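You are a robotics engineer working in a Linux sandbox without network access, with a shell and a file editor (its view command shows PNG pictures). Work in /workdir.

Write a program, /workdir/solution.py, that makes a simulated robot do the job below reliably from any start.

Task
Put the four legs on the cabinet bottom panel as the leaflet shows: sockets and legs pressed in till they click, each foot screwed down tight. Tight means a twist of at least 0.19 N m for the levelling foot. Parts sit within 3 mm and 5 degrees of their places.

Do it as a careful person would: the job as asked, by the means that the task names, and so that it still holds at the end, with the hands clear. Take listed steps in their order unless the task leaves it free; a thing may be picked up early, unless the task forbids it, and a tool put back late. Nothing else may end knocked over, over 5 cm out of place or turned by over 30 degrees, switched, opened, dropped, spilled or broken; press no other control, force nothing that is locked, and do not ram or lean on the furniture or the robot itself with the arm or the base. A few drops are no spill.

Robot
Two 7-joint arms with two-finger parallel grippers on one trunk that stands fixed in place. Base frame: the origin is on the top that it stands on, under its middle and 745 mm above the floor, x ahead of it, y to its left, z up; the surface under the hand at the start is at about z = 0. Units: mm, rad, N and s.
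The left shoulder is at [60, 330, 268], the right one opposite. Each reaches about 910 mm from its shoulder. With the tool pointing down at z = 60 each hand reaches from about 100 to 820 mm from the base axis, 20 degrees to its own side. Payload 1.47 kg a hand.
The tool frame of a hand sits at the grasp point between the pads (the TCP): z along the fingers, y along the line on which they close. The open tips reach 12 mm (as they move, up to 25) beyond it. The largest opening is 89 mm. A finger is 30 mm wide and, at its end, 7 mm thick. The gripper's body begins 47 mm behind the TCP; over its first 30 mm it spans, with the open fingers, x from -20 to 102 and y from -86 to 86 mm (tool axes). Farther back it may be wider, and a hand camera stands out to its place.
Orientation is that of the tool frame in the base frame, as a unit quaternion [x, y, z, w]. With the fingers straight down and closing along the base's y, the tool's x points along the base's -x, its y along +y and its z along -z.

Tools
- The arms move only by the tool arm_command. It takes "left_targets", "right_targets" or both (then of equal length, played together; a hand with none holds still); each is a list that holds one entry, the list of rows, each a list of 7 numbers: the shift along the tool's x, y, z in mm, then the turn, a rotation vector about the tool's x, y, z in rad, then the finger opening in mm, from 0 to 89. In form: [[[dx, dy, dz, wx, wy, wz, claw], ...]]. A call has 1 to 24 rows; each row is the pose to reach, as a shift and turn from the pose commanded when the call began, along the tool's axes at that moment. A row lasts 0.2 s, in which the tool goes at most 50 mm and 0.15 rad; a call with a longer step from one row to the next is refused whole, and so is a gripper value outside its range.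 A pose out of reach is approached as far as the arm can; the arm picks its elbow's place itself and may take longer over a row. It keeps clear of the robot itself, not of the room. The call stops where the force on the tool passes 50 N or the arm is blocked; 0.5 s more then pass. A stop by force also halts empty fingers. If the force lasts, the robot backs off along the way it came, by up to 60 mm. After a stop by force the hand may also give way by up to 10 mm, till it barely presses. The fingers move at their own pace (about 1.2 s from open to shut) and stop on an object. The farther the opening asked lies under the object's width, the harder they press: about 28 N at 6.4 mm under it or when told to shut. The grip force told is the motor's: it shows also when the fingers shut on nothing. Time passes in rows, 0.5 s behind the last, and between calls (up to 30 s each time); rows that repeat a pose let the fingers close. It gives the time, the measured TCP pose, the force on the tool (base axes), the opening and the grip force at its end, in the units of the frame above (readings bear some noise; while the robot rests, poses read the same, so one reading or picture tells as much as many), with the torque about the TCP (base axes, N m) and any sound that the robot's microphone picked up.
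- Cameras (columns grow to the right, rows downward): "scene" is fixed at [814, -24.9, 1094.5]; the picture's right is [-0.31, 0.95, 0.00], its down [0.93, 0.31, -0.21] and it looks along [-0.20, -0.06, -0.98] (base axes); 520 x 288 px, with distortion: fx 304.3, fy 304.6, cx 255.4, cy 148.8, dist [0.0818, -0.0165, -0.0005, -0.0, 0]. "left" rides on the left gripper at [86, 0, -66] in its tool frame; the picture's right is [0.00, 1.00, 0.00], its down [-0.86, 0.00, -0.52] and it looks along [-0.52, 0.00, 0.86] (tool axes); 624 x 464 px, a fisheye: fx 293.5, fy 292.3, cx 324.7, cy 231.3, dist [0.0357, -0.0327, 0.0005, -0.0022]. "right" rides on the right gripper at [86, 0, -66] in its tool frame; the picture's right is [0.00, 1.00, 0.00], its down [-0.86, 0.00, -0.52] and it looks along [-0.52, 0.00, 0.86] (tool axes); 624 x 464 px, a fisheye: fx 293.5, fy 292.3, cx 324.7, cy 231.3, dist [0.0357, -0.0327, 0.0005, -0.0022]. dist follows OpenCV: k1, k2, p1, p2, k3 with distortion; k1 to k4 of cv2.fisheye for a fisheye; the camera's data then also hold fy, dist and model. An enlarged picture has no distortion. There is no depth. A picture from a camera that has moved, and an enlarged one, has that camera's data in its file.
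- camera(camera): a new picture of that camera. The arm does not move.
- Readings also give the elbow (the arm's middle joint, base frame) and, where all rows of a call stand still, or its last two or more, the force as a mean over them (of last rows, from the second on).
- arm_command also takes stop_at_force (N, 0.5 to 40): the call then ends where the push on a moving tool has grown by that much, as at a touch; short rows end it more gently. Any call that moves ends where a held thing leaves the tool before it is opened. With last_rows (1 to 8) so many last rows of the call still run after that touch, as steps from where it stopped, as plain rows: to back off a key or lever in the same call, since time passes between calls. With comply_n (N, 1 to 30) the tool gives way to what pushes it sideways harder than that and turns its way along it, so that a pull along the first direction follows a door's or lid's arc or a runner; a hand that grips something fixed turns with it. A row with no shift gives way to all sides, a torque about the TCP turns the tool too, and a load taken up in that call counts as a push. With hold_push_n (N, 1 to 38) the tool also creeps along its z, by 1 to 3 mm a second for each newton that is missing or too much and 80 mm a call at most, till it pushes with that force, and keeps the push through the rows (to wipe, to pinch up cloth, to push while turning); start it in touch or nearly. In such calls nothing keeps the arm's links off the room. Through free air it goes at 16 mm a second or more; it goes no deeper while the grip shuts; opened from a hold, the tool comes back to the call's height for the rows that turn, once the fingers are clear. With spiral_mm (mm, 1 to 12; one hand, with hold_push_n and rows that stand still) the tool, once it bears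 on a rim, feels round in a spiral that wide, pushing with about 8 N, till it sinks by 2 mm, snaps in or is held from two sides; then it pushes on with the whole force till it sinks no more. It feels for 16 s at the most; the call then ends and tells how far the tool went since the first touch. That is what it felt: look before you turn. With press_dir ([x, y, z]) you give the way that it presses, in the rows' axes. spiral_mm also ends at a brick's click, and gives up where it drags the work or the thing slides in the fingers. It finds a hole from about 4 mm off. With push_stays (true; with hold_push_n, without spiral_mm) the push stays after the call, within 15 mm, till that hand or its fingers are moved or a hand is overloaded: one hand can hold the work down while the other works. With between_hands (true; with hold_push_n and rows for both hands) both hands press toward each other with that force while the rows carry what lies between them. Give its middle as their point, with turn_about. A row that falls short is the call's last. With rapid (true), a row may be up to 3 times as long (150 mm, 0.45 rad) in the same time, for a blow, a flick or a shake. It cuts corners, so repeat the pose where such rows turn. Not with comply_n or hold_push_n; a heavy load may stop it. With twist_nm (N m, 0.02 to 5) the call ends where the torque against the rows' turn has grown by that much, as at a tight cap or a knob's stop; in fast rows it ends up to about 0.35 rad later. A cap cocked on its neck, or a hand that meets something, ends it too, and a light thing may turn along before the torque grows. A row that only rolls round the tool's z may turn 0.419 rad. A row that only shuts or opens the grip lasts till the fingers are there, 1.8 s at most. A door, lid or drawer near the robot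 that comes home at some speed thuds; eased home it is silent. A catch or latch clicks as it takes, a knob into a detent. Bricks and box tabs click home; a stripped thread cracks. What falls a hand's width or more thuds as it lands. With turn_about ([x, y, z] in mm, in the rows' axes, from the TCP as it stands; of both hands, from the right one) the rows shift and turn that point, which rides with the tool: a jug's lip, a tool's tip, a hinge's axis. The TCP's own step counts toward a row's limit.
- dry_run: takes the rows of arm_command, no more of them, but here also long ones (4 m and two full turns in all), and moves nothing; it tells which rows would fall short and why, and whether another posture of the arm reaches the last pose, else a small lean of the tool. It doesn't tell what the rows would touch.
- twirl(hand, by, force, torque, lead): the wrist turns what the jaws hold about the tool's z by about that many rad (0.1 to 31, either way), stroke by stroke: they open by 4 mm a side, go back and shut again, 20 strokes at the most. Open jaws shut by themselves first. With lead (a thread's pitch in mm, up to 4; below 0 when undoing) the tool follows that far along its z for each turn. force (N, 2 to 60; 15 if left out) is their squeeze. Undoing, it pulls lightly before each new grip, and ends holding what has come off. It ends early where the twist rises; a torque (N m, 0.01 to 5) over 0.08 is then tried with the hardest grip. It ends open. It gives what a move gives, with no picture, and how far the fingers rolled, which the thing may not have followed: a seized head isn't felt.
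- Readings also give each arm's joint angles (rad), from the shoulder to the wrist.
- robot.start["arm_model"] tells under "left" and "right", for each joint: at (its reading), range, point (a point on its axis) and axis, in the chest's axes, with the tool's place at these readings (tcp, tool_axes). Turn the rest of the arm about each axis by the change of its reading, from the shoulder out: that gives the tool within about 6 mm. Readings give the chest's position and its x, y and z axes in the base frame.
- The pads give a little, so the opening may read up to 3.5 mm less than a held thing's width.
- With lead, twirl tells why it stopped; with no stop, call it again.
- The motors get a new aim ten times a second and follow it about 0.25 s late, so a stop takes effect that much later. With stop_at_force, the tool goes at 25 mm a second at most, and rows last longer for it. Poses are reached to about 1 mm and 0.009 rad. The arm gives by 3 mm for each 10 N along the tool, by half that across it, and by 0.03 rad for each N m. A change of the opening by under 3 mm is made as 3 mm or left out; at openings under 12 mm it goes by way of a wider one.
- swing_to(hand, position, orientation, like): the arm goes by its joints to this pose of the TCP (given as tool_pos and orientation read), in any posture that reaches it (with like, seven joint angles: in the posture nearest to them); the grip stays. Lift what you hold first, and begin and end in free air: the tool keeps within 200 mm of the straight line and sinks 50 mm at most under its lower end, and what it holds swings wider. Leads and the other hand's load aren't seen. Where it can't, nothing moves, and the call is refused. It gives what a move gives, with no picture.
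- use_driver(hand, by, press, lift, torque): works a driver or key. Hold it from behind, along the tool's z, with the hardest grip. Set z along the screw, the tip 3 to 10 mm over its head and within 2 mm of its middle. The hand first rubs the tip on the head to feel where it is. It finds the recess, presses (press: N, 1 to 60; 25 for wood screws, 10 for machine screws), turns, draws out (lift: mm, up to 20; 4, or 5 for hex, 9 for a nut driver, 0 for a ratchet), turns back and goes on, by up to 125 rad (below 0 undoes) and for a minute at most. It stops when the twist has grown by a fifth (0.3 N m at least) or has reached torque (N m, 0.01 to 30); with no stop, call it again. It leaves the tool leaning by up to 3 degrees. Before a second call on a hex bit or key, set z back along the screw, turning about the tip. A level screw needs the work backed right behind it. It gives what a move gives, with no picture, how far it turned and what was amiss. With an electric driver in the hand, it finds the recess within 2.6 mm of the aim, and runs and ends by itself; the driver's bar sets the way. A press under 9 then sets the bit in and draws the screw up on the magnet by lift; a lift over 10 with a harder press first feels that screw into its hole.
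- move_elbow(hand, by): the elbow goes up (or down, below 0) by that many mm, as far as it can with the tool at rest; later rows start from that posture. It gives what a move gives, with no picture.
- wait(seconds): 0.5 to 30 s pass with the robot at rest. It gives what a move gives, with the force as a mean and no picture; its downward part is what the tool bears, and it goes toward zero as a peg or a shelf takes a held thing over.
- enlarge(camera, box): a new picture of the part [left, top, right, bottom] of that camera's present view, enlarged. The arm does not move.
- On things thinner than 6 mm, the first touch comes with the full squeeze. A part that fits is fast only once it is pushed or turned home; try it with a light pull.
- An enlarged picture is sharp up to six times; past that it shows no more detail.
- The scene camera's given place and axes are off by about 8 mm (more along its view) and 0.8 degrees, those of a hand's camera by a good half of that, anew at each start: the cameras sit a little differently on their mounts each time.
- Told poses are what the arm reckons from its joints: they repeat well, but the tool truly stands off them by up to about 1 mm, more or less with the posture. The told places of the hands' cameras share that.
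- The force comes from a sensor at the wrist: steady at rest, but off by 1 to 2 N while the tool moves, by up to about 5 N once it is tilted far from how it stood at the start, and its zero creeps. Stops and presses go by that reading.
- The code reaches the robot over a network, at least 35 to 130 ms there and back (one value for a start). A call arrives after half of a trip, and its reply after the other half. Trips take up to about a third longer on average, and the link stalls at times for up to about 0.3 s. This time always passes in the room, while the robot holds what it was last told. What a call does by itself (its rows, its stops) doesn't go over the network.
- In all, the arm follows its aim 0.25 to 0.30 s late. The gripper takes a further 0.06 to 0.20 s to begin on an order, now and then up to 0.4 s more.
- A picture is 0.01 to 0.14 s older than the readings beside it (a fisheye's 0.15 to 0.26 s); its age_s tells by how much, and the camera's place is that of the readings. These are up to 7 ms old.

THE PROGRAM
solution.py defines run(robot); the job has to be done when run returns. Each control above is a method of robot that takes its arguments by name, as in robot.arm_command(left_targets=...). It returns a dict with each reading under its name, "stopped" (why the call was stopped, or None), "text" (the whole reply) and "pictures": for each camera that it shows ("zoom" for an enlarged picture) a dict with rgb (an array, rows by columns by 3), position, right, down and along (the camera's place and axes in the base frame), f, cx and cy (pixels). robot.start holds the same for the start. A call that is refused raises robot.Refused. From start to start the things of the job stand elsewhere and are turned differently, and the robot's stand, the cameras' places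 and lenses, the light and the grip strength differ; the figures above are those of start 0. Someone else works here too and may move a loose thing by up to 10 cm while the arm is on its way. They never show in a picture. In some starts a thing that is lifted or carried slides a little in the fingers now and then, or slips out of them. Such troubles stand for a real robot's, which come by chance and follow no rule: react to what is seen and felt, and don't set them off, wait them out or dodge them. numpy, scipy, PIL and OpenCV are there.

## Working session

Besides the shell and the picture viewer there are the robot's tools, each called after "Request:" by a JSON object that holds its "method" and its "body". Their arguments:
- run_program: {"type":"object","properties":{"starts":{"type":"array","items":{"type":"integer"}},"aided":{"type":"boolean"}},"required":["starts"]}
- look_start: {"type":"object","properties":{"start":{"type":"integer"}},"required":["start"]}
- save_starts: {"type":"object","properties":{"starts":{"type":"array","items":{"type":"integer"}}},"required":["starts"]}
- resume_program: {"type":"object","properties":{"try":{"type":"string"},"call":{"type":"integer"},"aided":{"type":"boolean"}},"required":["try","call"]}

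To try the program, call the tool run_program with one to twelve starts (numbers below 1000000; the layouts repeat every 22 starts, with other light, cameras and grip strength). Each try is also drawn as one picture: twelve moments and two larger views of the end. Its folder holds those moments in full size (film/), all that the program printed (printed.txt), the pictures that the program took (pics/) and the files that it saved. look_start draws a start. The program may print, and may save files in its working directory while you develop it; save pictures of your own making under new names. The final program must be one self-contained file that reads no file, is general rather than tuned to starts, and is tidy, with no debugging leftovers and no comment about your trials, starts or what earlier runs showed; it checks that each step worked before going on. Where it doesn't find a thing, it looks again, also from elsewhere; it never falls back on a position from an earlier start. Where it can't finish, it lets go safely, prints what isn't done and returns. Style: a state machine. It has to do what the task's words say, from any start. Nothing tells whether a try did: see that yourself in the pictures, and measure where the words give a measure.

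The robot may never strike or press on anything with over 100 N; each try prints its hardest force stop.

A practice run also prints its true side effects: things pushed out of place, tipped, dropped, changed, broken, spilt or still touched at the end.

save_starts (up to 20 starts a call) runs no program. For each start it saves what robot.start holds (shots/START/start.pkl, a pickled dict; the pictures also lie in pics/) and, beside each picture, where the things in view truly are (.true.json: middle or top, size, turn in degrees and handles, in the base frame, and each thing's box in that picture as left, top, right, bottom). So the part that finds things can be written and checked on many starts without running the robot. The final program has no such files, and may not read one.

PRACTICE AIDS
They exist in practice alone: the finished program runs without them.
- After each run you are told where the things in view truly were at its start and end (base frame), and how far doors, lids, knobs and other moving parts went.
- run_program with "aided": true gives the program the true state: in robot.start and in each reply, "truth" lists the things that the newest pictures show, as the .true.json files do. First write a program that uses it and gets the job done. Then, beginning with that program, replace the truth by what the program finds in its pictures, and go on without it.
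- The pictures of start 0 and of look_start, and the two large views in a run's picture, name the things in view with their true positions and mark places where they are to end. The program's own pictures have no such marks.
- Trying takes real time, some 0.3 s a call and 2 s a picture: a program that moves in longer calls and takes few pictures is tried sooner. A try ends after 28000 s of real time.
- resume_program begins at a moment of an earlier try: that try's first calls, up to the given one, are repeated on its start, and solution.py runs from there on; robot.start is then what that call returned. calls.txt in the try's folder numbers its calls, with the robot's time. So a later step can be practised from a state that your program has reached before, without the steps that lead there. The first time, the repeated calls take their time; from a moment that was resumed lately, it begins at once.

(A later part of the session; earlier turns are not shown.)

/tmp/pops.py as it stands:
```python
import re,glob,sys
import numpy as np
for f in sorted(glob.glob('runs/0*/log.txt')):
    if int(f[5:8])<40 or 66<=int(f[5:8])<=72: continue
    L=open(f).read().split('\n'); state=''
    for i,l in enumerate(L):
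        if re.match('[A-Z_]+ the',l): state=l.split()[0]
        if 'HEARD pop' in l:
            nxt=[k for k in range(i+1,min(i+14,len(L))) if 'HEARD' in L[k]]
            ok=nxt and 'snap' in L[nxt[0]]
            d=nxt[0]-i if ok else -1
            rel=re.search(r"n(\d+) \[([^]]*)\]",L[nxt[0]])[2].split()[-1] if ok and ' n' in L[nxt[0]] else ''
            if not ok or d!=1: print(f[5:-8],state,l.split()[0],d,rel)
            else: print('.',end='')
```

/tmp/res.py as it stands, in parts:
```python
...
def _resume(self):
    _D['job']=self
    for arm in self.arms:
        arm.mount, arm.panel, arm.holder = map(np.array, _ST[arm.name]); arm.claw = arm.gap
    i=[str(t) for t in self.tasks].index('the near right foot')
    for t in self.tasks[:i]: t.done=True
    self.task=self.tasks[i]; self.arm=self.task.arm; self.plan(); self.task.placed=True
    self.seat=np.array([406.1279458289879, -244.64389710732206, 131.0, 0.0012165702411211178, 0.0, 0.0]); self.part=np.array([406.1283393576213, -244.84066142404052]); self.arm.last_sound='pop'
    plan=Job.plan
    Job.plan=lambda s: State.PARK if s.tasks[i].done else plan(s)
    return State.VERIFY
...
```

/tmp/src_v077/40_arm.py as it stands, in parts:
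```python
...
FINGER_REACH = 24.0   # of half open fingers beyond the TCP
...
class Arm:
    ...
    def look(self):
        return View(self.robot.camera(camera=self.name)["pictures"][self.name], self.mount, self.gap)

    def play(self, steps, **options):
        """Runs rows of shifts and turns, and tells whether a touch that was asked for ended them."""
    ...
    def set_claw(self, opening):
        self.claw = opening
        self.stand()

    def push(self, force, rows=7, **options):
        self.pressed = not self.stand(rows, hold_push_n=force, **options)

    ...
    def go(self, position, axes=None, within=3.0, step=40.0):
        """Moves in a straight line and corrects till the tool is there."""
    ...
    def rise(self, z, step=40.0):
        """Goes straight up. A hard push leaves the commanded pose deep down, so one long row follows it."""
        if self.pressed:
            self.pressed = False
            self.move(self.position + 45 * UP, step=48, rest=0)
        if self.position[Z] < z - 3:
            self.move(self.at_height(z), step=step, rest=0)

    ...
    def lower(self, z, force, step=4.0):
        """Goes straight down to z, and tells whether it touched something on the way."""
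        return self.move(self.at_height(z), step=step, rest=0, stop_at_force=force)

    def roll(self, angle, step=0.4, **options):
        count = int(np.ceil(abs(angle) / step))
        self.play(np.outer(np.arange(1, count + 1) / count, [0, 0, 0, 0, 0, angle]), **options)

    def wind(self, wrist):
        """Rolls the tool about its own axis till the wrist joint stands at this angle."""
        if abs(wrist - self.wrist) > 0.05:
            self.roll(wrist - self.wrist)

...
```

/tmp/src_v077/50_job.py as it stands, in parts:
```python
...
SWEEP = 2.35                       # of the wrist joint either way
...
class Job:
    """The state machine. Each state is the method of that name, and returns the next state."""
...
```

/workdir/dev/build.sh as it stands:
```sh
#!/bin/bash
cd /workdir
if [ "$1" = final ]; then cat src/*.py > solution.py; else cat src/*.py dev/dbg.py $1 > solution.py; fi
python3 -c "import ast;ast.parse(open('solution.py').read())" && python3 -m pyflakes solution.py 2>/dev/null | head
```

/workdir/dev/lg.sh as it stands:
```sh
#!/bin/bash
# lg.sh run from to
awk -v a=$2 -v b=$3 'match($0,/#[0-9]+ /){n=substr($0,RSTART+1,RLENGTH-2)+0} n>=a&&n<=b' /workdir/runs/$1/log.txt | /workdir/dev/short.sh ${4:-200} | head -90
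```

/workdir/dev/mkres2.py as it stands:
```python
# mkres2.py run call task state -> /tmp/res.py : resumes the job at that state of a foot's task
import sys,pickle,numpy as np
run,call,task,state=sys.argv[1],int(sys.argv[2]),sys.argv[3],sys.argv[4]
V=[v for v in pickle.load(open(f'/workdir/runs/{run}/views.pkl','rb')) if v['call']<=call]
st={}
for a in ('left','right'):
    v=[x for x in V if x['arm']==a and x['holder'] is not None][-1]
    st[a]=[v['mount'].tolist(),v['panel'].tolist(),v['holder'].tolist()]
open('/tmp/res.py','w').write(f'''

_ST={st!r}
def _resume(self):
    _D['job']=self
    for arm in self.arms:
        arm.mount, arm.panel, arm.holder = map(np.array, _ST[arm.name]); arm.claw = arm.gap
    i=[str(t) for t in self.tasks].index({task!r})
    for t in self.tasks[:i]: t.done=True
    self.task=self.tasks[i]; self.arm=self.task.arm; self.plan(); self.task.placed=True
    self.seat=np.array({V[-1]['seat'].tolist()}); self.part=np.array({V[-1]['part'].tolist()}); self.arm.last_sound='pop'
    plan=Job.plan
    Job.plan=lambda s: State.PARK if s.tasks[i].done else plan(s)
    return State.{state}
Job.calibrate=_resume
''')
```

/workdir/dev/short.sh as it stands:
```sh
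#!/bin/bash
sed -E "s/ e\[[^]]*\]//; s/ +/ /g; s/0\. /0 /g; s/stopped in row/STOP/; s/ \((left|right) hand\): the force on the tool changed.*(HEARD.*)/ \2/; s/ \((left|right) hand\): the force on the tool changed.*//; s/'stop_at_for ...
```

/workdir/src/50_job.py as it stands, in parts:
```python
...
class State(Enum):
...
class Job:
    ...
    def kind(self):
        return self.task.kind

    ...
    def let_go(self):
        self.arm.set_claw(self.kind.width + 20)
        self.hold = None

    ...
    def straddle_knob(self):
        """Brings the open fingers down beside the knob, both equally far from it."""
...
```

```bash
cd /workdir; dev/lg.sh 080_start313 528 570 190; python3 /tmp/pops.py | head -60
```

```text
 #528 739.8 r n12 [ 0 0 0 0 0 4.7 38. ] {push: np.float64(2.9)} -> [406.6, -244.0, 179.8] tilt[ 4 -3] F[0.9, 2.0, 1.9] T[-0.1, -0.02, 0.01] g38.3 j7 2.34 
 #529 740.8 r n2 [ 0 -0.03 -7. 0 0 0 38. ] -> [406.2, -244.2, 185.5] tilt[ 2 -4] F[0.5, 0.5, -0.2] T[-0.11, 0.1, -0.01] g38.3 j7 2.34 
 #530 743.8 r n12 [ 0 0 0 0 0 -4.69 38. ] -> [405.9, -244.3, 185.7] tilt[8 0] F[0.3, 1.0, -0.3] T[-0.17, 0.06, -0.01] g38.3 j7 -2.12 
 #531 745.2 r n4 [-0.48 -0.32 1.4 0 0 0 38. ] -> [406.3, -244.0, 184.6] tilt[ 6 -2] F[0.4, 0.3, -0.2] T[-0.08, 0.07, 0.0] g38.3 j7 -2.12 
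 #532 746.6 r n4 [-0.33 -0.79 0.3 0 0 0 38. ] -> [406.5, -245.3, 184.5] tilt[ 6 -2] F[0.2, 0.7, -0.5] T[-0.13, 0.04, -0.01] g38.3 j7 -2.12 
 #533 748.7 r n8 [ 0.04 -0.01 7.7 0 0 0 38. ] {saf: 1.5} -> [406.7, -245.8, 180.2] tilt[6 0] F[0.1, 0.2, -0.3] T[-0.06, 0.07, 0.01] g38.0 j7 -2.13 STOP 7
 #534 752.2 r n12 [ 0 0 0 0 0 4.7 38. ] {push: np.float64(2.1)} -> [406.5, -245.4, 178.7] tilt[ 2 -4] F[0.6, 0.8, 2.5] T[-0.15, 0.05, 0.01] g38.3 j7 2.33 
 #535 753.3 r n2 [ 0.01 -0.02 -7. 0 0 0 38. ] -> [406.7, -245.6, 184.7] tilt[ 0 -4] F[0.6, 0.5, 0.3] T[-0.11, 0.1, -0.01] g38.3 j7 2.33 
 #536 756.3 r n12 [ 0 0 0 0 0 -4.68 38. ] -> [406.5, -245.8, 184.7] tilt[ 1 -3] F[0.4, 0.4, 0.0] T[-0.09, 0.08, -0.01] g38.3 j7 -2.13 
 #537 757.3 r n2 [ 0.86 0.57 1.5 0 0 0 38. ] -> [405.8, -244.9, 183.5] tilt[ 1 -3] F[0.2, 0.7, -0.3] T[-0.13, 0.05, 0.0] g38.3 j7 -2.12 
 #538 759.2 r n8 [ 0.02 0.01 7.8 0 0 0 38. ] {saf: 1.5} -> [406.5, -244.6, 179.0] tilt[ 1 -3] F[0.6, 0.3, 0.0] T[-0.06, 0.07, -0.01] g38.3 j7 -2.13 STOP 6
 #539 762.5 r n12 [ 0 0 0 0 0 4.7 38. ] {push: np.float64(2.3000000000000003)} -> [406.1, -244.7, 177.4] tilt[6 1] F[0.7, 0.9, 2.1] T[0.01, 0.0, 0.0] g38.3 j7 2.34 
 #540 763.5 r n2 [-0.03 -0.03 -7. 0 0 0 38. ] -> [405.8, -244.5, 183.7] tilt[4 0] F[0.0, 0.7, -0.1] T[-0.14, 0.02, 0.0] g38.3 j7 2.33 
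 #541 766.7 r n12 [ 0 0 0 0 0 -4.68 38. ] -> [405.9, -245.0, 184.1] tilt[3 1] F[0.4, 0.3, -0.5] T[-0.08, 0.06, -0.01] g38.3 j7 -2.13 
 #542 767.7 r n2 [-0.09 0.26 2.2 0 0 0 38. ] -> [406.1, -245.0, 181.3] tilt[3 1] F[0.3, 0.6, -0.1] T[-0.11, 0.06, -0.01] g38.3 j7 -2.13 
 #543 769.6 r n7 [ 0.01 -0.02 6.9 0 0 0 38. ] {saf: 1.5} -> [406.1, -244.9, 177.3] tilt[3 1] F[0.2, 0.2, 0.5] T[-0.06, 0.09, -0.01] g38.0 j7 -2.13 STOP 7
 #544 772.7 r n11 [ 0 0 0 0 0 4.21 38. ] {push: np.float64(2.5)} -> [405.5, -244.5, 176.3] tilt[6 0] F[0.9, 0.1, 0.6] T[-0.03, 0.08, -0.01] g38.3 j7 1.88 
 #545 773.7 r n2 [-0 -0.04 -7. 0 0 0 38. ] -> [405.9, -244.1, 183.3] tilt[4 1] F[0.1, 0.4, -0.2] T[-0.08, 0.02, -0.01] g38.3 j7 1.88 
TIGHTEN the near right foot
 #546 775.3 r n5 [ 0 0 0 0 0 -1.7 68. ] -> [406.2, -244.6, 183.4] tilt[ 8 -2] F[0.5, 0.4, -0.2] T[-0.09, 0.09, -0.01] g68.4 j7 0.25 
 #547 776.3 r n2 [-0.1 0.23 3.15 0 -0.01 0 68. ] -> [406.3, -244.6, 180.1] tilt[-6 -2] F[0.7, 0.5, -0.3] T[-0.11, 0.12, 0.0] g68.4 j7 0.25 
 #548 778.5 r n8 [ 0.19 -0.06 30.85 0 0 0 68. ] {saf: 3} -> [406.0, -244.7, 149.4] tilt[-8 -2] F[0.4, 0.3, -0.1] T[-0.07, 0.07, 0.0] g68.4 j7 0.25 
 #549 779.6 r n2 [ 0 0 0 0 0 0 68.] -> [405.9, -244.7, 149.3] tilt[-6 -2] F[0.4, 0.3, -0.3] T[-0.07, 0.09, -0.01] g68.4 j7 0.25 
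 #550 look 94 right [('leg', [405.0, -245.0, 79.0], 20.0, 0), ('foot', [405.0, -245.0, 129.0], 140.0, 0)]
 off centre -0.35
 locate ['FOOT'] [ 405.56 -244.35 150.09] [0 0 0.] moved [-0.57 0.29 -0.16] share 0.74
 #551 781.1 r n4 [-0.21 -0.28 0 0 0 0 68. ] -> [405.6, -244.4, 149.2] tilt[-6 -2] F[0.2, 0.3, -0.3] T[-0.07, 0.04, 0.0] g68.4 j7 0.25 
 #552 look 95 right [('leg', [405.0, -245.0, 79.0], 20.0, 0), ('foot', [405.0, -245.0, 129.0], 140.0, 0)]
 off centre -0.07
 locate ['FOOT'] [ 405.74 -244.35 150.21] [0 0 0.] moved [-0.39 0.29 -0.04] share 0.73
 #553 782.7 r n2 [ 0 0 0 0 0 0 60.] -> [405.6, -244.6, 149.2] tilt[-6 -2] F[0.3, 0.1, -0.3] T[-0.05, 0.07, 0.0] g60.5 j7 0.25 
 #554 783.7 r n2 [ 0 0 0 0 0 0 57.] -> [405.6, -244.6, 149.1] tilt[-6 -2] F[0.0, 0.1, -0.2] T[-0.05, 0.02, -0.01] g57.2 j7 0.25 
 #555 785.3 r n2 [0 0 0 0 0 0 0.] -> [405.6, -244.6, 149.4] tilt[-6 -2] F[0.3, 0.2, 0.1] T[-0.07, 0.06, -0.01] g55.6 j7 0.25 
 #556 786.1 r n1 [0 0 0 0 0 0.05 0 ] -> [405.6, -244.6, 149.4] tilt[-6 -2] F[0.5, 0.4, -0.2] T[-0.07, 0.09, 0.02] g55.6 j7 0.29 
 #557 787.0 r n1 [0 0 0 0 0 0.05 0 ] -> [405.6, -244.6, 149.3] tilt[-6 -2] F[0.6, 1.0, -0.4] T[-0.14, 0.11, 0.03] g55.6 j7 0.34 
 #558 787.8 r n1 [0 0 0 0 0 0.05 0 ] -> [405.6, -244.6, 149.3] tilt[-6 -2] F[0.4, 0.9, 0.0] T[-0.14, 0.07, 0.02] g55.6 j7 0.39 
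 #559 788.6 r n1 [0 0 0 0 0 0.05 0 ] -> [405.6, -244.6, 149.3] tilt[-6 1] F[0.3, 0.5, -0.1] T[-0.13, 0.04, 0.02] g55.6 j7 0.43 
 #560 789.4 r n1 [0 0 0 0 0 0.05 0 ] -> [405.6, -244.6, 149.3] tilt[-6 -1] F[0.6, 0.2, -0.1] T[-0.1, 0.08, 0.02] g55.6 j7 0.48 
 #561 790.2 r n1 [0 0 0 0 0 0.05 0 ] -> [405.6, -244.6, 149.3] tilt[-6 3] F[0.2, 0.3, -0.4] T[-0.09, 0.04, 0.02] g55.6 j7 0.53 
 #562 791.0 r n1 [0 0 0 0 0 0.05 0 ] -> [405.6, -244.6, 149.2] tilt[-6 3] F[0.4, 0.3, -0.1] T[-0.06, 0.07, 0.02] g55.6 j7 0.58 
 #563 791.9 r n1 [0 0 0 0 0 0.05 0 ] -> [405.6, -244.6, 149.2] tilt[-7 4] F[0.4, 0.6, -0.5] T[-0.1, 0.07, 0.02] g55.6 j7 0.62 
 #564 792.7 r n1 [0 0 0 0 0 0.05 0 ] -> [405.6, -244.6, 149.2] tilt[-5 3] F[0.3, 0.4, -0.5] T[-0.1, 0.03, 0.03] g55.6 j7 0.67 
 #565 793.5 r n1 [0 0 0 0 0 0.05 0 ] -> [405.6, -244.6, 149.2] tilt[-5 3] F[0.6, 0.7, -0.3] T[-0.14, 0.1, 0.03] g55.6 j7 0.72 
 #566 794.3 r n1 [0 0 0 0 0 0.05 0 ] -> [405.8, -244.5, 149.3] tilt[-11 -1] F[0.1, 0.6, -0.1] T[-0.03, 0.04, 0.0] g55.6 j7 0.78 HEARD pop
 #567 795.9 r n2 [ 0 0 0 0 0 0 75.3] -> [405.8, -244.4, 149.2] tilt[-6 -7] F[0.2, 0.5, -0.5] T[-0.09, 0.05, -0.01] g74.9 j7 0.78 
 #568 796.9 r n2 [ -0.06 0.29 -33.05 0 0 0 75.3 ] -> [406.0, -244.3, 182.5] tilt[-6 0] F[0.3, 0.3, -0.5] T[-0.06, 0.07, -0.01] g74.9 j7 0.77 
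VERIFY the near right foot
 #569 798.0 r n2 [ -0.15 0.1 -27.75 0 0 0 75.3 ] -> [405.6, -245.1, 210.4] tilt[-6 0] F[0.2, 0.6, -0.4] T[-0.11, 0.05, -0.01] g74.9 j7 0.77 
 #570 799.0 r n2 [ 0 0 0 0 0 -0.55 75.3 ] -> [405.6, -244.5, 210.1] tilt[-6 -8] F[0.4, 0.6, -0.2] T[-0.12, 0.07, -0.01] g74.9 j7 0.25 
GIVE_UP the near right foot
..041_start38 SET_FOOT #250 2 75.3
.041_start39 SET_FOOT #282 2 75.3
041_start39 SET_FOOT #346 2 75.3
041_start39 SET_FOOT #417 -1 
041_start40 SET_FOOT #254 2 75.3
041_start40 SET_FOOT #323 2 75.3
.041_start40 SET_FOOT #396 2 75.3
041_start41 SET_FOOT #256 2 75.3
041_start41 SET_FOOT #396 2 75.3
..041_start41 SCREW #453 -1 
041_start42 SET_FOOT #257 2 75.3
041_start42 SET_FOOT #328 2 75.3
.041_start43 SET_FOOT #267 2 75.3
041_start43 SET_FOOT #414 2 75.3
041_start43 SET_FOOT #493 2 75.3
.041_start44 SET_FOOT #258 2 75.3
041_start44 SET_FOOT #407 2 75.3
..041_start44 SET_FOOT #496 2 75.3
041_start45 RECOVER #225 -1 
041_start45 SET_FOOT #278 2 75.3
041_start45 SET_FOOT #361 2 75.3
041_start45 SET_FOOT #438 2 75.3
041_start45 TIGHTEN #476 2 75.3
041_start45 SET_FOOT #520 -1 
......................063_start102 SET_FOOT #374 -1 
063_start202 SET_FOOT #271 -1 
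063_start206 SET_FOOT #277 -1 
063_start210 SET_FOOT #267 3 75.3
063_start210 SET_FOOT #345 3 75.3
063_start210 SET_FOOT #426 3 75.3
063_start210 SET_FOOT #503 3 75.3
064_start102 ALIGN #271 2 75.3
...064_start202 ALIGN #448 2 75.3
064_start206 ALIGN #266 2 75.3
064_start206 ALIGN #421 2 75.3
064_start50 ALIGN #277 2 75.3
064_start50 ALIGN #449 2 75.3
..065_start41 RESEAT_LEG #762 -1 
065_start41 RESEAT_LEG #857 -1 
080_start313 TIGHTEN #566 -1 
..082_start313 TIGHTEN #40 -1 
082_start313 SCREW #68 13 0.
082_start313 SCREW #93 13 0.
082_start313 SCREW #119 13 0.
082_start313 SCREW #148 13 0.
082_start313 SCREW #173 -1 
```

```bash
cd /workdir; cat dev/dbg.py; cat dev/short.sh; cat dev/reseat.py | head -40
```

```text
# ================= development logging (not part of the final program)
import pickle as _pickle
np.set_printoptions(precision=2, suppress=True, linewidth=250)
_D = dict(state='', task='', views=[], calls=0, truth={})
_LOG = open('log.txt', 'w')
def _log(*a):
    print(*a, file=_LOG, flush=True)
def _tell(truth):
    out = []
    for t in truth or []:
        if 'centre' in t: out.append((t['name'], t['centre'], t.get('yaw'), t.get('tilt')))
    return out
class _Robot:
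    def __init__(s, r): s.r = r; s.start = r.start; s.Refused = r.Refused
    def __getattr__(s, n):
        f = getattr(s.r, n)
        def call(**k):
            r = f(**k); _D['calls'] += 1; _D['reply'] = r
            if n == 'arm_command':
                h = 'left' if 'left_targets' in k else 'right'; rows = k[h + '_targets'][0]
                o = {a: b for a, b in k.items() if 'targets' not in a}
                R = Rotation.from_quat(r[h + '_orientation']).as_matrix()
                _log(f"  #{_D['calls']} {r['time_s']} {h[0]} n{len(rows)} {np.array(rows[-1])} {o or ''} -> {r[h+'_tool_pos']} tilt{np.round(R[:2,2]*1000).astype(int)} F{r[h+'_force']} T{r[h+'_wrist_torque']} g{r[h+'_finger_gap']} j7 {r[h+'_joint angles'][6]:.2f} e[{r[h+'_joint angles'][0]:.2f} {r[h+'_joint angles'][1]:.2f} {r[h+'_joint angles'][2]:.2f}]",
                     (r['stopped'] or '')[:110], 'HEARD ' + str(r['heard']) if r.get('heard') else '')
            elif n == 'swing_to': _log(f"  #{_D['calls']} swing", np.array(k['like']), '->', r[k['hand']+'_joint angles'], r[k['hand']+'_tool_pos'], r[k['hand']+'_elbow'], r['stopped'])
            elif r.get('heard'): _log('  HEARD', n, r['heard'])
            if r.get('heard') and r['heard'] != 'snap': print('heard', r['heard'], _D['state'], _D['task'], '#', _D['calls'])
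            return r
        return call
_look = Arm.look
def _lk(self):
    v = _look(self); r = _D['reply']; p = r['pictures'][self.name]
    import cv2 as _c
    n = len(_D['views'])
    job = _D['job']
    meta = dict(n=n, call=_D['calls'], state=_D['state'], task=_D['task'], arm=self.name, mount=self.mount.copy(), gap=self.gap, position=self.position, axes=self.axes,
                pic={k: p[k] for k in p if k != 'rgb'}, truth=_tell(r.get('truth')), hold=None if job.hold is None else (job.hold.offset.copy(), job.hold.axes.copy()),
                part=job.part, seat=job.seat, panel=None if self.panel is None else self.panel.copy(), holder=self.holder)
    _D['views'].append(meta)
    _pickle.dump(_D['views'], open('views.pkl', 'wb'))
    near = [t for t in meta['truth'] if np.hypot(t[1][0] - self.position[0], t[1][1] - self.position[1]) < 45]
    _log(f"  #{_D['calls']} look {n} {self.name}", near or '')
    return v
Arm.look = _lk
_locate = locate
_refit = refit_held
def refit_held(view, shape, pose, free):
    m = _refit(view, shape, pose, free)
    d = m.pose - pose
    _log('     held moved', d[:3], np.degrees(d[3:]), 'share %.2f' % m.share)
    if np.abs(d[:3]).max() > 2.2 or np.abs(d[3:]).max() > .025 or m.share < .55: print('held moved', _D['task'], '#', _D['calls'], d[:3], np.degrees(d[3:]), round(m.share, 2))
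    return m
def locate(view, shape, pose, span, free=(X, Y), rises=(0.0,)):
    m = _locate(view, shape, pose, span, free, rises)
    if _D['state'] == 'tighten': _log('     off centre', round(view.in_tool(m.pose[:3])[Y] - _D['job'].arm.jaw_middle, 2))
    name = [k for k, v in globals().items() if v is shape]
    _log('     locate', name[:1], m.pose[:3], np.degrees(m.pose[3:]), 'moved', (m.pose - pose)[:3], 'share %.2f' % m.share)
    return m
_fb = find_boards
def find_boards(*a):
    ms = _fb(*a); _log('     boards', [(m.pose[:4], round(m.share, 2)) for m in ms]); return ms
_cal = calibrate
def calibrate(*a):
    r = _cal(*a); _log('     calibrate', r and (r[0][:3], r[0][3:] * 1000, r[1])); return r
def _wrap_state(name):
    f = getattr(Job, name)
    def g(self):
        _D.update(state=name, task=str(self.task), job=self); _log(name.upper(), self.task)
        try: return f(self)
        except Setback as e:
            _log('SETBACK', e); print('  in', name, '#', _D['calls']); raise
    setattr(Job, name, g)
for _s in State:
    if _s is not State.END: _wrap_state(_s.name.lower())
_run = run
def run(robot):
    _run(_Robot(robot)); print('calls', _D['calls'], 'looks', len(_D['views']))
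_fl = fit_loose
def fit_loose(views, shape, guesses):
    ms = _fl(views, shape, guesses); shown = []
    for m in ms:
        mid = middle_of(shape, m.pose)
        if len(shown) < 2 and all(apart(mid, o) > 30 for o in shown):
            shown.append(mid); _log('     loose', mid, 'tilt %.0f yaw %.0f share %.2f ev %.0f' % (np.degrees(tilt_of(axes_of(m.pose)[:, Z])), np.degrees(m.pose[YAW]), m.share, m.evidence))
    job = _D['job']
    near = lambda t: min(apart(t[1], p) for s, p in job.known_things() if s is shape) > 8
    _log('     truly', [t for t in _tell(_D['reply'].get('truth')) if job.kind.name == t[0].split()[-1] and near(t)])
    return ms
_fw = Arm.first_way
def _first_way(self, spot, ways):
    way = _fw(self, spot, ways)
    if way is None: _log('     way none of', len(ways)); return None
    p, a = way
    _log('     way', [i for i, w in enumerate(ways) if w[0] is p], 'of', len(ways), p, 'yaw %.0f lean %.0f' % (np.degrees(yaw_of(a)), np.degrees(tilt_of(-a[:, Z])) * np.sign(a[Z, X])))
    return way
Arm.first_way = _first_way
#!/bin/bash
sed -E "s/ e\[[^]]*\]//; s/ +/ /g; s/0\. /0 /g; s/stopped in row/STOP/; s/ \((left|right) hand\): the force on the tool changed.*(HEARD.*)/ \2/; s/ \((left|right) hand\): the force on the tool changed.*//; s/'stop_at_force'/saf/; s/'hold_push_n'/push/; s/\('leg socket'[^)]*\), //; s/cabinet //; s/levelling //" | cut -c1-${1:-200}


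_t0 = Job.tighten
_forced = set()
def _t1(self):
    s = _t0(self)
    if self.task not in _forced and self.task.end * self.arm.side < 0:
        _forced.add(self.task); _log('FORCED RESEAT')
        return State.RESEAT_LEG
    return s
Job.tighten = _t1
```

```bash
cd /workdir; python3 dev/mkres2.py 080_start313 545 "the near right foot" TIGHTEN; sed -i "s/self.arm.last_sound='pop'/self.arm.last_sound=None/" /tmp/res.py; cp /tmp/res.py /tmp/res545.py
cat > /tmp/e1.py <<'EOF'

def _exp(self):
    arm=self.arm
    arm.claw=38.0
    home=self.kind.fitted_top+FINGER_REACH
    level=arm.position[Z]-7
    rng=np.random.default_rng(1)
    for i in range(14):
        off=rng.uniform(-1,1,2)*(0 if i<4 else 1.2)
        arm.wind(-SWEEP)
        arm.go([*(self.part[:2]+off), level + 4.5], within=0.8)
        in_air = arm.force[Z]
        arm.lower(home - 3, 1.5, step=1)
        arm.roll(2 * SWEEP, hold_push_n=max(2.6 + in_air, 1.0))
        print(i, off, arm.position, arm.force, arm.last_sound)
        level=arm.position[Z]
        arm.rise(level + 7, step=4)
        if arm.popped: break
    arm.look()
    return State.END
Job.tighten=_exp
EOF
cat /tmp/res545.py /tmp/e1.py > /tmp/x.py; dev/build.sh /tmp/x.py
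```

```text
(no output)
```

Request:
{"method": "resume_program", "body": {"try": "080_start313", "call": 545, "aided": true}}

```text
start 313: the program ran to its end; ended at 937 s after 74 calls; force stops 0; side effects: none; picture: runs/083_start313/film.png
truly, at the start (base frame, mm): leg socket middle [580.0, -471.0, 31.0], turned 90.0 degrees; cabinet leg middle [390.0, -471.0, 59.0], turned 90.0 degrees; levelling foot middle [485.0, -471.0, 27.0], turned 90.0 degrees; leg socket middle [580.0, -379.0, 31.0], turned 90.0 degrees; cabinet leg middle [390.0, -379.0, 59.0], turned 90.0 degrees; levelling foot middle [485.0, -379.0, 27.0], turned 90.0 degrees; leg socket middle [556.0, 238.0, 31.0], turned 87.0 degrees; cabinet leg middle [366.0, 248.0, 59.0], turned 87.0 degrees; levelling foot middle [461.0, 243.0, 27.0], turned 87.0 degrees; leg socket middle [560.0, 330.0, 31.0], turned 87.0 degrees; cabinet leg middle [371.0, 340.0, 59.0], turned 87.0 degrees; levelling foot middle [465.0, 335.0, 27.0], turned 87.0 degrees; leg holder middle [463.0, 289.0, 11.0], turned 87.0 degrees; cabinet bottom panel middle [485.0, -75.0, 9.0], turned 90.0 degrees; leg holder middle [485.0, -425.0, 11.0], turned 90.0 degrees; cabinet base leaflet middle [189.0, -37.0, 133.0], turned 91.0 degrees
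truly, at the end (base frame, mm): leg socket middle [404.0, -245.0, 27.0], turned 90.0 degrees; cabinet leg middle [405.0, -245.0, 79.0], turned 20.0 degrees; levelling foot middle [405.0, -245.0, 129.0], turned 140.0 degrees; leg socket middle [564.0, -245.0, 27.0], turned 90.0 degrees; cabinet leg middle [564.0, -245.0, 79.0], turned 90.0 degrees; levelling foot middle [564.0, -245.0, 129.0], turned 101.0 degrees; leg socket middle [565.0, 94.0, 27.0], turned 90.0 degrees; cabinet leg middle [565.0, 95.0, 79.0], turned 90.0 degrees; levelling foot middle [565.0, 95.0, 129.0], turned 98.0 degrees; leg socket middle [405.0, 94.0, 27.0], turned 90.0 degrees; cabinet leg middle [405.0, 95.0, 79.0], turned 90.0 degrees; levelling foot middle [405.0, 95.0, 129.0], turned 101.0 degrees; leg holder middle [485.0, -425.0, 11.0], turned 90.0 degrees; leg holder middle [463.0, 289.0, 11.0], turned 87.0 degrees; cabinet bottom panel middle [484.0, -75.0, 9.0], turned 90.0 degrees
0 [0. 0.] [ 487.1 -470.3  156.2] [ 0.   0.4 -0.3] None
1 [-0.  0.] [ 487.5 -471.   156.4] [ 0.4  0.6 -0.2] None
2 [-0. -0.] [ 487.3 -470.4  155.7] [0.3 0.4 0. ] None
3 [ 0. -0.] [ 486.8 -471.4  156.1] [ 0.5  0.8 -0.8] None
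4 [ 0.12 -1.13] [ 487.2 -471.6  155.4] [ 0.6  0.5 -0.4] None
5 [0.61 0.09] [ 487.6 -471.4  156.9] [ 0.7  0.7 -0.1] None
6 [-0.41  0.69] [ 486.3 -469.8  154.6] [ 0.2  0.5 -0.7] None
7 [-0.47 -0.11] [ 486.8 -470.6  157.1] [-0.1  0.1 -0.8] None
8 [-0.88 -0.23] [ 486.1 -470.6  156.1] [ 0.5  0.5 -0.7] None
9 [-0.71 -0.57] [ 485.9 -472.2  155. ] [ 0.2  0.2 -0.3] None
10 [ 0.6  -0.53] [ 487.8 -471.   157.4] [ 0.6  0.2 -0.4] None
11 [-0.04  1.15] [ 487.6 -469.8  154.4] [ 0.1  0.4 -0.8] None
12 [1.11 0.54] [ 488.3 -470.6  156.2] [ 0.   0.1 -0.8] None
13 [ 0.1  -0.54] [ 487.8 -470.9  158.9] [ 0.7  0.2 -0.3] None
calls 74 looks 1
```

```bash
cd /workdir; grep -n "near right leg\|near right foot" runs/080_start313/log.txt | head -30; grep "look.*right.*cabinet leg', \[40[45].0, -245" runs/080_start313/log.txt | dev/short.sh 160; grep -n HEARD runs/080_start313/log.txt | sed -E 's/ r n.*HEARD/ HEARD/; s/ l n.*HEARD/ HEARD/' | tr '\n' ';'
```

```text
325:FIND the near right leg
332:GRIP the near right leg
339:AIM the near right leg
345:ALIGN the near right leg
352:PRESS_LEG the near right leg
357:VERIFY the near right leg
363:PLAN the near right leg
677:FIND the near right foot
685:GRIP the near right foot
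692:AIM the near right foot
698:ALIGN the near right foot
704:ALIGN the near right foot
710:SET_FOOT the near right foot
722:SCREW the near right foot
757:TIGHTEN the near right foot
785:VERIFY the near right foot
788:GIVE_UP the near right foot
792:PARK the near right foot
 #235 look 53 right [('leg', [405.0, -245.0, 199.0], 90.0, 0)]
 #239 look 54 right [('leg', [404.0, -245.0, 106.0], 90.0, 0)]
 #247 look 55 right [('leg', [404.0, -245.0, 79.0], 90.0, 0)]
 #495 look 90 right [('leg', [404.0, -245.0, 79.0], 90.0, 0), ('foot', [404.0, -245.0, 193.0], 90.0, 1)]
 #498 look 91 right [('leg', [404.0, -245.0, 79.0], 90.0, 0), ('foot', [404.0, -245.0, 161.0], 90.0, 1)]
 #501 look 92 right [('leg', [404.0, -245.0, 79.0], 90.0, 0), ('foot', [404.0, -246.0, 160.0], 90.0, 1)]
 #510 look 93 right [('leg', [404.0, -245.0, 79.0], 90.0, 0), ('foot', [404.0, -245.0, 149.0], 90.0, 1)]
 #550 look 94 right [('leg', [405.0, -245.0, 79.0], 20.0, 0), ('foot', [405.0, -245.0, 129.0], 140.0, 0)]
 #552 look 95 right [('leg', [405.0, -245.0, 79.0], 20.0, 0), ('foot', [405.0, -245.0, 129.0], 140.0, 0)]
92:  #74 92.0 HEARD snap;130:  #99 124.3 HEARD snap;169:  #125 157.4 HEARD snap;207:  #150 190.4 HEARD snap;244:  #173 223.0 HEARD snap;280:  #195 253.7 HEARD snap;316:  #217 284.0 HEARD snap;355:  #242 317.3 HEARD snap;782:  #566 794.3 HEARD pop;
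```

```bash
cd /workdir; dev/lg.sh 080_start313 499 528 170; python3 /tmp/ly.py 2>&1 | tail -20; cat /tmp/ly.py
```

```text
 #499 690.5 r n4 [ 0.55 0.75 -0.03 0 0 0 0 ] -> [407.0, -244.4, 181.9] tilt[-2 -2] F[0.3, 0.4, -0.6] T[-0.08, 0.06, -0.01] g55.6 j7 0.34 
 #500 691.9 r n4 [-0.35 0.55 -0.33 0 0 0 0 ] -> [406.3, -245.0, 181.7] tilt[-2 -2] F[0.5, 0.9, -0.4] T[-0.16, 0.08, -0.01] g55.6 j7 0.34 
 #501 look 92 right [('leg', [404.0, -245.0, 79.0], 90.0, 0), ('foot', [404.0, -246.0, 160.0], 90.0, 1)]
 locate ['FLANGE_FRONT'] [ 406.18 -243.74 46. ] [0.07 0 0 ] moved [0.05 0.91 0 ] share 1.00
 held moved [-0.6 -0.11 0.06] [0 0 0.] share 0.66
SET_FOOT the near right foot
 #502 693.1 r n2 [0 0 0 0 0 0 0.] -> [406.4, -245.0, 181.8] tilt[-2 -2] F[0.6, 0.9, -0.4] T[-0.17, 0.09, -0.01] g55.6 j7 0.34 
 #503 695.7 r n12 [ 0.03 -0.03 16.88 0 0 0 0 ] {saf: 2.5} -> [406.2, -244.9, 171.4] tilt[-2 -2] F[0.5, 0.4, -0.7] T[-0.08, 0.08, -0.01] g55.6 j7 0.34 STOP 10
 #504 696.7 r n2 [0 0 0 0 0 0 0.] -> [406.3, -244.8, 171.4] tilt[-2 -2] F[0.6, 0.2, -0.7] T[-0.06, 0.1, -0.01] g55.6 j7 0.34 
 #505 697.8 r n2 [-0.01 0.88 -4. 0 0 0 0 ] -> [406.3, -246.6, 175.0] tilt[-2 -2] F[0.5, 0.4, -0.5] T[-0.09, 0.09, 0.0] g55.6 j7 0.34 
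 #506 699.2 r n7 [ 0.02 -0.02 10.08 0 0 0 0 ] {saf: 2.5} -> [406.4, -245.7, 172.0] tilt[-4 0] F[0.0, 1.4, -0.2] T[-0.07, 0.09, -0.01] g55.6 j7 0.34 STOP 4
 #507 700.2 r n2 [0 0 0 0 0 0 0.] -> [406.6, -245.7, 172.2] tilt[-2 -2] F[-0.1, 1.0, -0.3] T[-0.07, 0.08, -0.01] g55.6 j7 0.34 
 #508 701.2 r n2 [-0.88 -0.12 -4. 0 0 0 0 ] -> [404.9, -246.1, 176.4] tilt[-2 -2] F[0.5, 0.7, -0.3] T[-0.13, 0.08, -0.01] g55.6 j7 0.34 
 #509 703.1 r n8 [ 0.02 -0.02 11.48 0 0 0 0 ] {saf: 2.5} -> [405.8, -244.9, 170.4] tilt[-2 0] F[1.1, 1.7, -1.4] T[-0.1, 0.05, 0.0] g55.6 j7 0.34 STOP 6
 #510 look 93 right [('leg', [404.0, -245.0, 79.0], 90.0, 0), ('foot', [404.0, -245.0, 149.0], 90.0, 1)]
 locate ['FLANGE_FRONT'] [ 406.08 -243.72 46. ] [0.07 0 0 ] moved [-0.05 0.93 0 ] share 1.00
 #511 704.7 r n2 [ 0 0 0 0 0 0 75.3] -> [405.5, -245.7, 170.4] tilt[-2 0] F[0.6, 0.6, -0.2] T[-0.12, 0.09, -0.01] g75.2 j7 0.34 
SCREW the near right foot
 #512 705.5 r n1 [ -0.06 -0 -28.85 0 0 0 75.3 ] -> [405.0, -246.5, 200.1] tilt[0 0] F[1.0, 0.5, -0.4] T[-0.11, 0.17, -0.01] g75.2 j7 0.34 
 #513 707.5 r n7 [ 0 0 0 0 0 -2.69 38. ] -> [405.0, -245.9, 199.5] tilt[ 5 -3] F[0.7, 0.3, -0.9] T[-0.08, 0.11, -0.01] g38.3 j7 -2.15 
 #514 708.6 r n2 [-0.55 1.44 1.75 0 0 0 38. ] -> [406.5, -245.3, 197.9] tilt[ 3 -3] F[0.5, 0.8, 0.1] T[-0.14, 0.08, -0.01] g38.3 j7 -2.15 
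 #515 712.4 r n18 [ 0.08 0.02 17.65 0 0 0 38. ] {saf: 1.5} -> [406.4, -244.9, 184.9] tilt[ 3 -3] F[0.5, 0.0, 0.4] T[-0.03, 0.12, 0.0] g38.0 j7 -2.15 STOP 16
 #516 715.8 r n12 [ 0 0 0 0 0 4.7 38. ] {push: np.float64(2.7)} -> [406.6, -244.8, 183.5] tilt[4 0] F[1.0, 1.4, 2.2] T[-0.1, 0.01, 0.0] g38.3 j7 2.24 
 #517 716.8 r n2 [-0.02 -0.03 -7. 0 0 0 38. ] -> [405.9, -245.0, 190.1] tilt[ 1 -2] F[0.5, 0.5, -0.3] T[-0.1, 0.08, -0.01] g38.3 j7 2.23 
 #518 719.8 r n12 [ 0 0 0 0 0 -4.58 38. ] -> [406.3, -244.9, 189.8] tilt[ 3 -3] F[0.3, 0.3, -0.1] T[-0.07, 0.06, -0.01] g38.3 j7 -2.10 
 #519 720.8 r n2 [ 0.18 -0.04 1.8 0 0 0 38. ] -> [406.3, -245.1, 188.0] tilt[ 1 -2] F[0.5, 0.6, -0.3] T[-0.12, 0.09, -0.01] g38.3 j7 -2.10 
 #520 723.0 r n8 [ 0.02 0.01 7.5 0 0 0 38. ] {saf: 1.5} -> [406.5, -244.5, 183.4] tilt[ 1 -2] F[0.2, 0.3, -0.3] T[-0.1, 0.07, 0.0] g38.0 j7 -2.10 STOP 8
 #521 726.4 r n12 [ 0 0 0 0 0 4.7 38. ] {push: np.float64(2.3000000000000003)} -> [405.9, -245.1, 181.9] tilt[3 2] F[0.5, 1.1, 0.5] T[-0.13, 0.06, 0.0] g38.3 j7 2.33 
 #522 727.4 r n2 [-0.02 -0.01 -7. 0 0 0 38. ] -> [406.0, -244.5, 188.3] tilt[3 2] F[0.4, 0.7, 0.0] T[-0.14, 0.07, -0.02] g38.3 j7 2.32 
 #523 730.4 r n12 [ 0 0 0 0 0 -4.67 38. ] -> [406.1, -245.1, 188.2] tilt[ 5 -4] F[0.8, 0.7, -0.3] T[-0.12, 0.13, -0.01] g38.3 j7 -2.10 
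 #524 731.4 r n2 [ 0.13 0.23 1.8 0 0 0 38. ] -> [405.8, -243.9, 187.0] tilt[ 5 -4] F[0.9, 0.8, -0.2] T[-0.14, 0.13, -0.01] g38.3 j7 -2.10 
 #525 732.8 r n4 [-0.8 -0.6 0.61 0 0 0 38. ] -> [406.5, -246.0, 185.9] tilt[ 5 -4] F[0.4, 0.5, -0.2] T[-0.1, 0.07, -0.01] g38.3 j7 -2.10 
 #526 734.2 r n4 [ 0.95 0.75 -0.51 0 0 0 38. ] -> [406.8, -244.5, 186.7] tilt[ 5 -4] F[0.5, 0.6, 0.3] T[-0.12, 0.09, -0.01] g38.3 j7 -2.10 
 #527 736.4 r n8 [ 0.05 0 7.8 0 0 0 38. ] {saf: 1.5} -> [406.6, -244.4, 181.7] tilt[ 3 -3] F[0.2, 0.4, 0.4] T[-0.09, 0.06, -0.01] g38.3 j7 -2.10 STOP 8
 #528 739.8 r n12 [ 0 0 0 0 0 4.7 38. ] {push: np.float64(2.9)} -> [406.6, -244.0, 179.8] tilt[ 4 -3] F[0.9, 2.0, 1.9] T[-0.1, -0.02, 0.01] g38.3 j7 2.34 
065_start41 the far left foot # 554 566 90.0 -> 87.0 ['TIGHTEN', 'TIGHTEN'] [('559', 'pop'), ('560', 'snap')]
065_start41 the far right foot # 800 836 91.0 -> 28.0 ['SET_FOOT', 'SCREW', 'TIGHTEN'] []
065_start41 the far right foot # 838 870 28.0 -> 32.0 ['TIGHTEN', 'RESEAT_LEG', 'SCREW', 'RESEAT_LEG', 'SCREW', 'RECOVER'] [('857', 'pop')]
065_start41 the near right foot # 891 929 -111.0 -> -125.0 ['SET_FOOT', 'SCREW', 'TIGHTEN'] []
065_start56 the near right leg first 31.0
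074_start207 the far right leg first -166.0
080_start313 the near right foot # 510 550 90.0 -> 20.0 ['SET_FOOT', 'SCREW', 'TIGHTEN'] []
080_start314 the far left leg first 94.0
080_start314 the near left foot # 352 391 90.0 -> 73.0 ['SET_FOOT', 'SCREW', 'TIGHTEN'] []
080_start314 the near left foot # 397 411 73.0 -> 70.0 ['TIGHTEN', 'TIGHTEN'] [('404', 'pop'), ('405', 'snap')]
080_start314 the near left foot # 417 427 70.0 -> 68.0 ['TIGHTEN', 'TIGHTEN'] [('421', 'pop'), ('422', 'snap')]
080_start314 the near right foot # 565 602 90.0 -> 78.0 ['SET_FOOT', 'SCREW', 'TIGHTEN'] []
080_start317 the far right leg first 85.0
082_start313 the near right foot first 19.0
082_start313 the near right foot # 36 63 19.0 -> 17.0 ['TIGHTEN', 'VERIFY', 'RESEAT_LEG', 'VERIFY'] [('40', 'pop'), ('53', 'snap')]
082_start313 the near right foot # 63 89 17.0 -> -83.0 ['VERIFY', 'SCREW', 'VERIFY', 'RESEAT_LEG', 'VERIFY'] [('68', 'pop'), ('79', 'snap')]
082_start313 the near right foot # 89 114 -83.0 -> -127.0 ['VERIFY', 'SCREW', 'VERIFY', 'RESEAT_LEG', 'VERIFY'] [('93', 'pop'), ('104', 'snap')]
082_start313 the near right foot # 114 140 -127.0 -> 68.0 ['VERIFY', 'SCREW', 'VERIFY', 'RESEAT_LEG', 'VERIFY'] [('119', 'pop'), ('130', 'snap')]
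082_start313 the near right foot # 140 169 68.0 -> 30.0 ['VERIFY', 'SCREW', 'VERIFY', 'RESEAT_LEG', 'VERIFY'] [('148', 'pop'), ('159', 'snap')]
161
import re,glob,sys
import numpy as np
tot=0
for f in sorted(glob.glob('runs/0[5-9]*/log.txt')):
    if int(f[5:8])<56: continue
    last={}; states=[]; heard=[]
    for l in open(f):
        if re.match('[A-Z_]+ the',l): states.append(l.split()[0]); task=l.strip().split(' ',1)[1]; tot+= l.startswith('SET_FOOT')
        m=re.search('#(\d+).*HEARD (.*)',l)
        if m: heard.append((m[1],m[2]))
        m=re.search(r"#(\d+) look.*\('cabinet leg', \[([^]]*)\], ([-\d.]+), (\d+)\)",l)
        if m:
            p=np.array(m[2].split(','),float)
            if abs(p[2]-79)<2.5:
                k=tuple((p[:2]/40).round())
                y=float(m[3])
                if k in last and abs(y-last[k][0])>1.5:
                    print(f[5:-8],task,'#',last[k][3],m[1],last[k][0],'->',y,states[last[k][1]-1:][:6],heard[last[k][2]:][:4])
                if k not in last and abs(y-90)>2.5: print(f[5:-8],task,'first',y)
                last[k]=(y,len(states),len(heard),m[1])
print(tot)
```

```bash
cd /workdir; sed -i -E "s/self.part=np.array\([^)]*\)/self.part=np.array([406.1,-244.7,150.,0,0,0])/" /tmp/res545.py; grep -o "self.seat=.*" /tmp/res545.py
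sed -i "s/        if arm.popped: break/        if i%3==2: arm.look()\n        if arm.popped: break/" /tmp/e1.py
cat /tmp/res545.py /tmp/e1.py > /tmp/x.py; dev/build.sh /tmp/x.py
```

```text
self.seat=np.array([406.1279458289879, -244.64389710732206, 131.0, 0.0012165702411211178, 0.0, 0.0]); self.part=np.array([406.1,-244.7,150.,0,0,0]); self.arm.last_sound=None
```

Request:
{"method": "resume_program", "body": {"try": "080_start313", "call": 545, "aided": true}}

```text
start 313: the program ran to its end; ended at 848 s after 38 calls; force stops 0; side effects: none; picture: runs/084_start313/film.png
truly, at the start (base frame, mm): leg socket middle [580.0, -471.0, 31.0], turned 90.0 degrees; cabinet leg middle [390.0, -471.0, 59.0], turned 90.0 degrees; levelling foot middle [485.0, -471.0, 27.0], turned 90.0 degrees; leg socket middle [580.0, -379.0, 31.0], turned 90.0 degrees; cabinet leg middle [390.0, -379.0, 59.0], turned 90.0 degrees; levelling foot middle [485.0, -379.0, 27.0], turned 90.0 degrees; leg socket middle [556.0, 238.0, 31.0], turned 87.0 degrees; cabinet leg middle [366.0, 248.0, 59.0], turned 87.0 degrees; levelling foot middle [461.0, 243.0, 27.0], turned 87.0 degrees; leg socket middle [560.0, 330.0, 31.0], turned 87.0 degrees; cabinet leg middle [371.0, 340.0, 59.0], turned 87.0 degrees; levelling foot middle [465.0, 335.0, 27.0], turned 87.0 degrees; leg holder middle [463.0, 289.0, 11.0], turned 87.0 degrees; cabinet bottom panel middle [485.0, -75.0, 9.0], turned 90.0 degrees; leg holder middle [485.0, -425.0, 11.0], turned 90.0 degrees; cabinet base leaflet middle [189.0, -37.0, 133.0], turned 91.0 degrees
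truly, at the end (base frame, mm): leg socket middle [404.0, -245.0, 27.0], turned 90.0 degrees; cabinet leg middle [405.0, -245.0, 79.0], turned -83.0 degrees; levelling foot middle [405.0, -245.0, 129.0], turned -75.0 degrees; leg socket middle [564.0, -245.0, 27.0], turned 90.0 degrees; cabinet leg middle [564.0, -245.0, 79.0], turned 90.0 degrees; levelling foot middle [564.0, -245.0, 129.0], turned 101.0 degrees; leg socket middle [565.0, 94.0, 27.0], turned 90.0 degrees; cabinet leg middle [565.0, 95.0, 79.0], turned 90.0 degrees; levelling foot middle [565.0, 95.0, 129.0], turned 98.0 degrees; leg socket middle [405.0, 94.0, 27.0], turned 90.0 degrees; cabinet leg middle [405.0, 95.0, 79.0], turned 90.0 degrees; levelling foot middle [405.0, 95.0, 129.0], turned 101.0 degrees; cabinet bottom panel middle [484.0, -75.0, 9.0], turned 90.0 degrees; leg holder middle [485.0, -425.0, 11.0], turned 90.0 degrees; leg holder middle [463.0, 289.0, 11.0], turned 87.0 degrees; cabinet base leaflet middle [189.0, -37.0, 133.0], turned 91.0 degrees
0 [0. 0.] [ 406.8 -243.7  175.6] [0.7 1.8 2.7] None
1 [-0.  0.] [ 405.9 -244.9  175.3] [1.4 0.8 2.6] None
2 [-0. -0.] [ 406.6 -244.   175.5] [1.  0.9 2.7] None
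3 [ 0. -0.] [ 406.5 -245.1  175.3] [0.9 0.6 3. ] None
4 [ 0.12 -1.13] [ 407.1 -245.9  175.4] [0.2 1.2 2.6] None
5 [0.61 0.09] [ 406.2 -244.3  175.6] [0.7 0.8 1. ] None
heard pop plan the near right foot # 36
6 [-0.41  0.69] [ 405.9 -244.   175.3] [0.6 1.7 4.9] pop
calls 38 looks 3
```

```bash
cd /workdir; grep look runs/084_start313/log.txt | dev/short.sh 150
```

```text
 #16 look 0 right [('leg', [405.0, -245.0, 79.0], 20.0, 0), ('foot', [405.0, -245.0, 129.0], 32.0, 0)]
 #32 look 1 right [('leg', [405.0, -245.0, 79.0], 20.0, 0), ('foot', [405.0, -245.0, 129.0], 29.0, 0)]
 #38 look 2 right [('leg', [405.0, -245.0, 79.0], -83.0, 0), ('foot', [405.0, -245.0, 129.0], -75.0, 0)]
```

```bash
cd /workdir; cat > /tmp/e2.py <<'EOF'

PUSH=15
def _exp(self):
    arm=self.arm
    self.straddle_knob()
    for opening in (60.0, 57.0, 0.0):
        arm.set_claw(opening)
    opt={'hold_push_n':PUSH} if PUSH else {}
    if PUSH: arm.push(PUSH, rows=8, push_stays=True); opt['push_stays']=True
    for d in ([0,1],[0,-1],[0,-1],[0,1],[1,0],[-1,0],[-1,0],[1,0],[0,1],[0,1],[0,1],[0,1]):
        arm.play(np.outer([1,1,1],[*(1.05*np.array(d)),0,0,0,0]),**opt)
        print(d, arm.position, arm.force, arm.last_sound)
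        if arm.popped: break
    self.let_go()
    print(arm.last_sound)
    arm.look()
    return State.END
Job.tighten=_exp
EOF
cat /tmp/res545.py /tmp/e2.py > /tmp/x.py; dev/build.sh /tmp/x.py
```

```text
(no output)
```

Request:
{"method": "resume_program", "body": {"try": "080_start313", "call": 545, "aided": true}}

```text
start 313: the program ran to its end; ended at 792 s after 16 calls; force stops 0; side effects: none; picture: runs/085_start313/film.png
truly, at the start (base frame, mm): leg socket middle [580.0, -471.0, 31.0], turned 90.0 degrees; cabinet leg middle [390.0, -471.0, 59.0], turned 90.0 degrees; levelling foot middle [485.0, -471.0, 27.0], turned 90.0 degrees; leg socket middle [580.0, -379.0, 31.0], turned 90.0 degrees; cabinet leg middle [390.0, -379.0, 59.0], turned 90.0 degrees; levelling foot middle [485.0, -379.0, 27.0], turned 90.0 degrees; leg socket middle [556.0, 238.0, 31.0], turned 87.0 degrees; cabinet leg middle [366.0, 248.0, 59.0], turned 87.0 degrees; levelling foot middle [461.0, 243.0, 27.0], turned 87.0 degrees; leg socket middle [560.0, 330.0, 31.0], turned 87.0 degrees; cabinet leg middle [371.0, 340.0, 59.0], turned 87.0 degrees; levelling foot middle [465.0, 335.0, 27.0], turned 87.0 degrees; leg holder middle [463.0, 289.0, 11.0], turned 87.0 degrees; cabinet bottom panel middle [485.0, -75.0, 9.0], turned 90.0 degrees; leg holder middle [485.0, -425.0, 11.0], turned 90.0 degrees; cabinet base leaflet middle [189.0, -37.0, 133.0], turned 91.0 degrees
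truly, at the end (base frame, mm): leg socket middle [404.0, -245.0, 27.0], turned 90.0 degrees; cabinet leg middle [405.0, -245.0, 79.0], turned 21.0 degrees; levelling foot middle [405.0, -245.0, 129.0], turned 141.0 degrees; leg socket middle [564.0, -245.0, 27.0], turned 90.0 degrees; cabinet leg middle [564.0, -245.0, 79.0], turned 90.0 degrees; levelling foot middle [564.0, -245.0, 129.0], turned 101.0 degrees; leg socket middle [565.0, 94.0, 27.0], turned 90.0 degrees; cabinet leg middle [565.0, 95.0, 79.0], turned 90.0 degrees; levelling foot middle [565.0, 95.0, 129.0], turned 98.0 degrees; leg socket middle [405.0, 94.0, 27.0], turned 90.0 degrees; cabinet leg middle [405.0, 95.0, 79.0], turned 90.0 degrees; levelling foot middle [405.0, 95.0, 129.0], turned 101.0 degrees; cabinet bottom panel middle [484.0, -75.0, 9.0], turned 90.0 degrees; leg holder middle [485.0, -425.0, 11.0], turned 90.0 degrees; leg holder middle [463.0, 289.0, 11.0], turned 87.0 degrees; cabinet base leaflet middle [189.0, -37.0, 133.0], turned 91.0 degrees
heard pop plan the near right foot # 13
[0, 1] [ 408.3 -244.6  149.9] [-2.9  0.3 14.4] pop
pop
calls 16 looks 4
```

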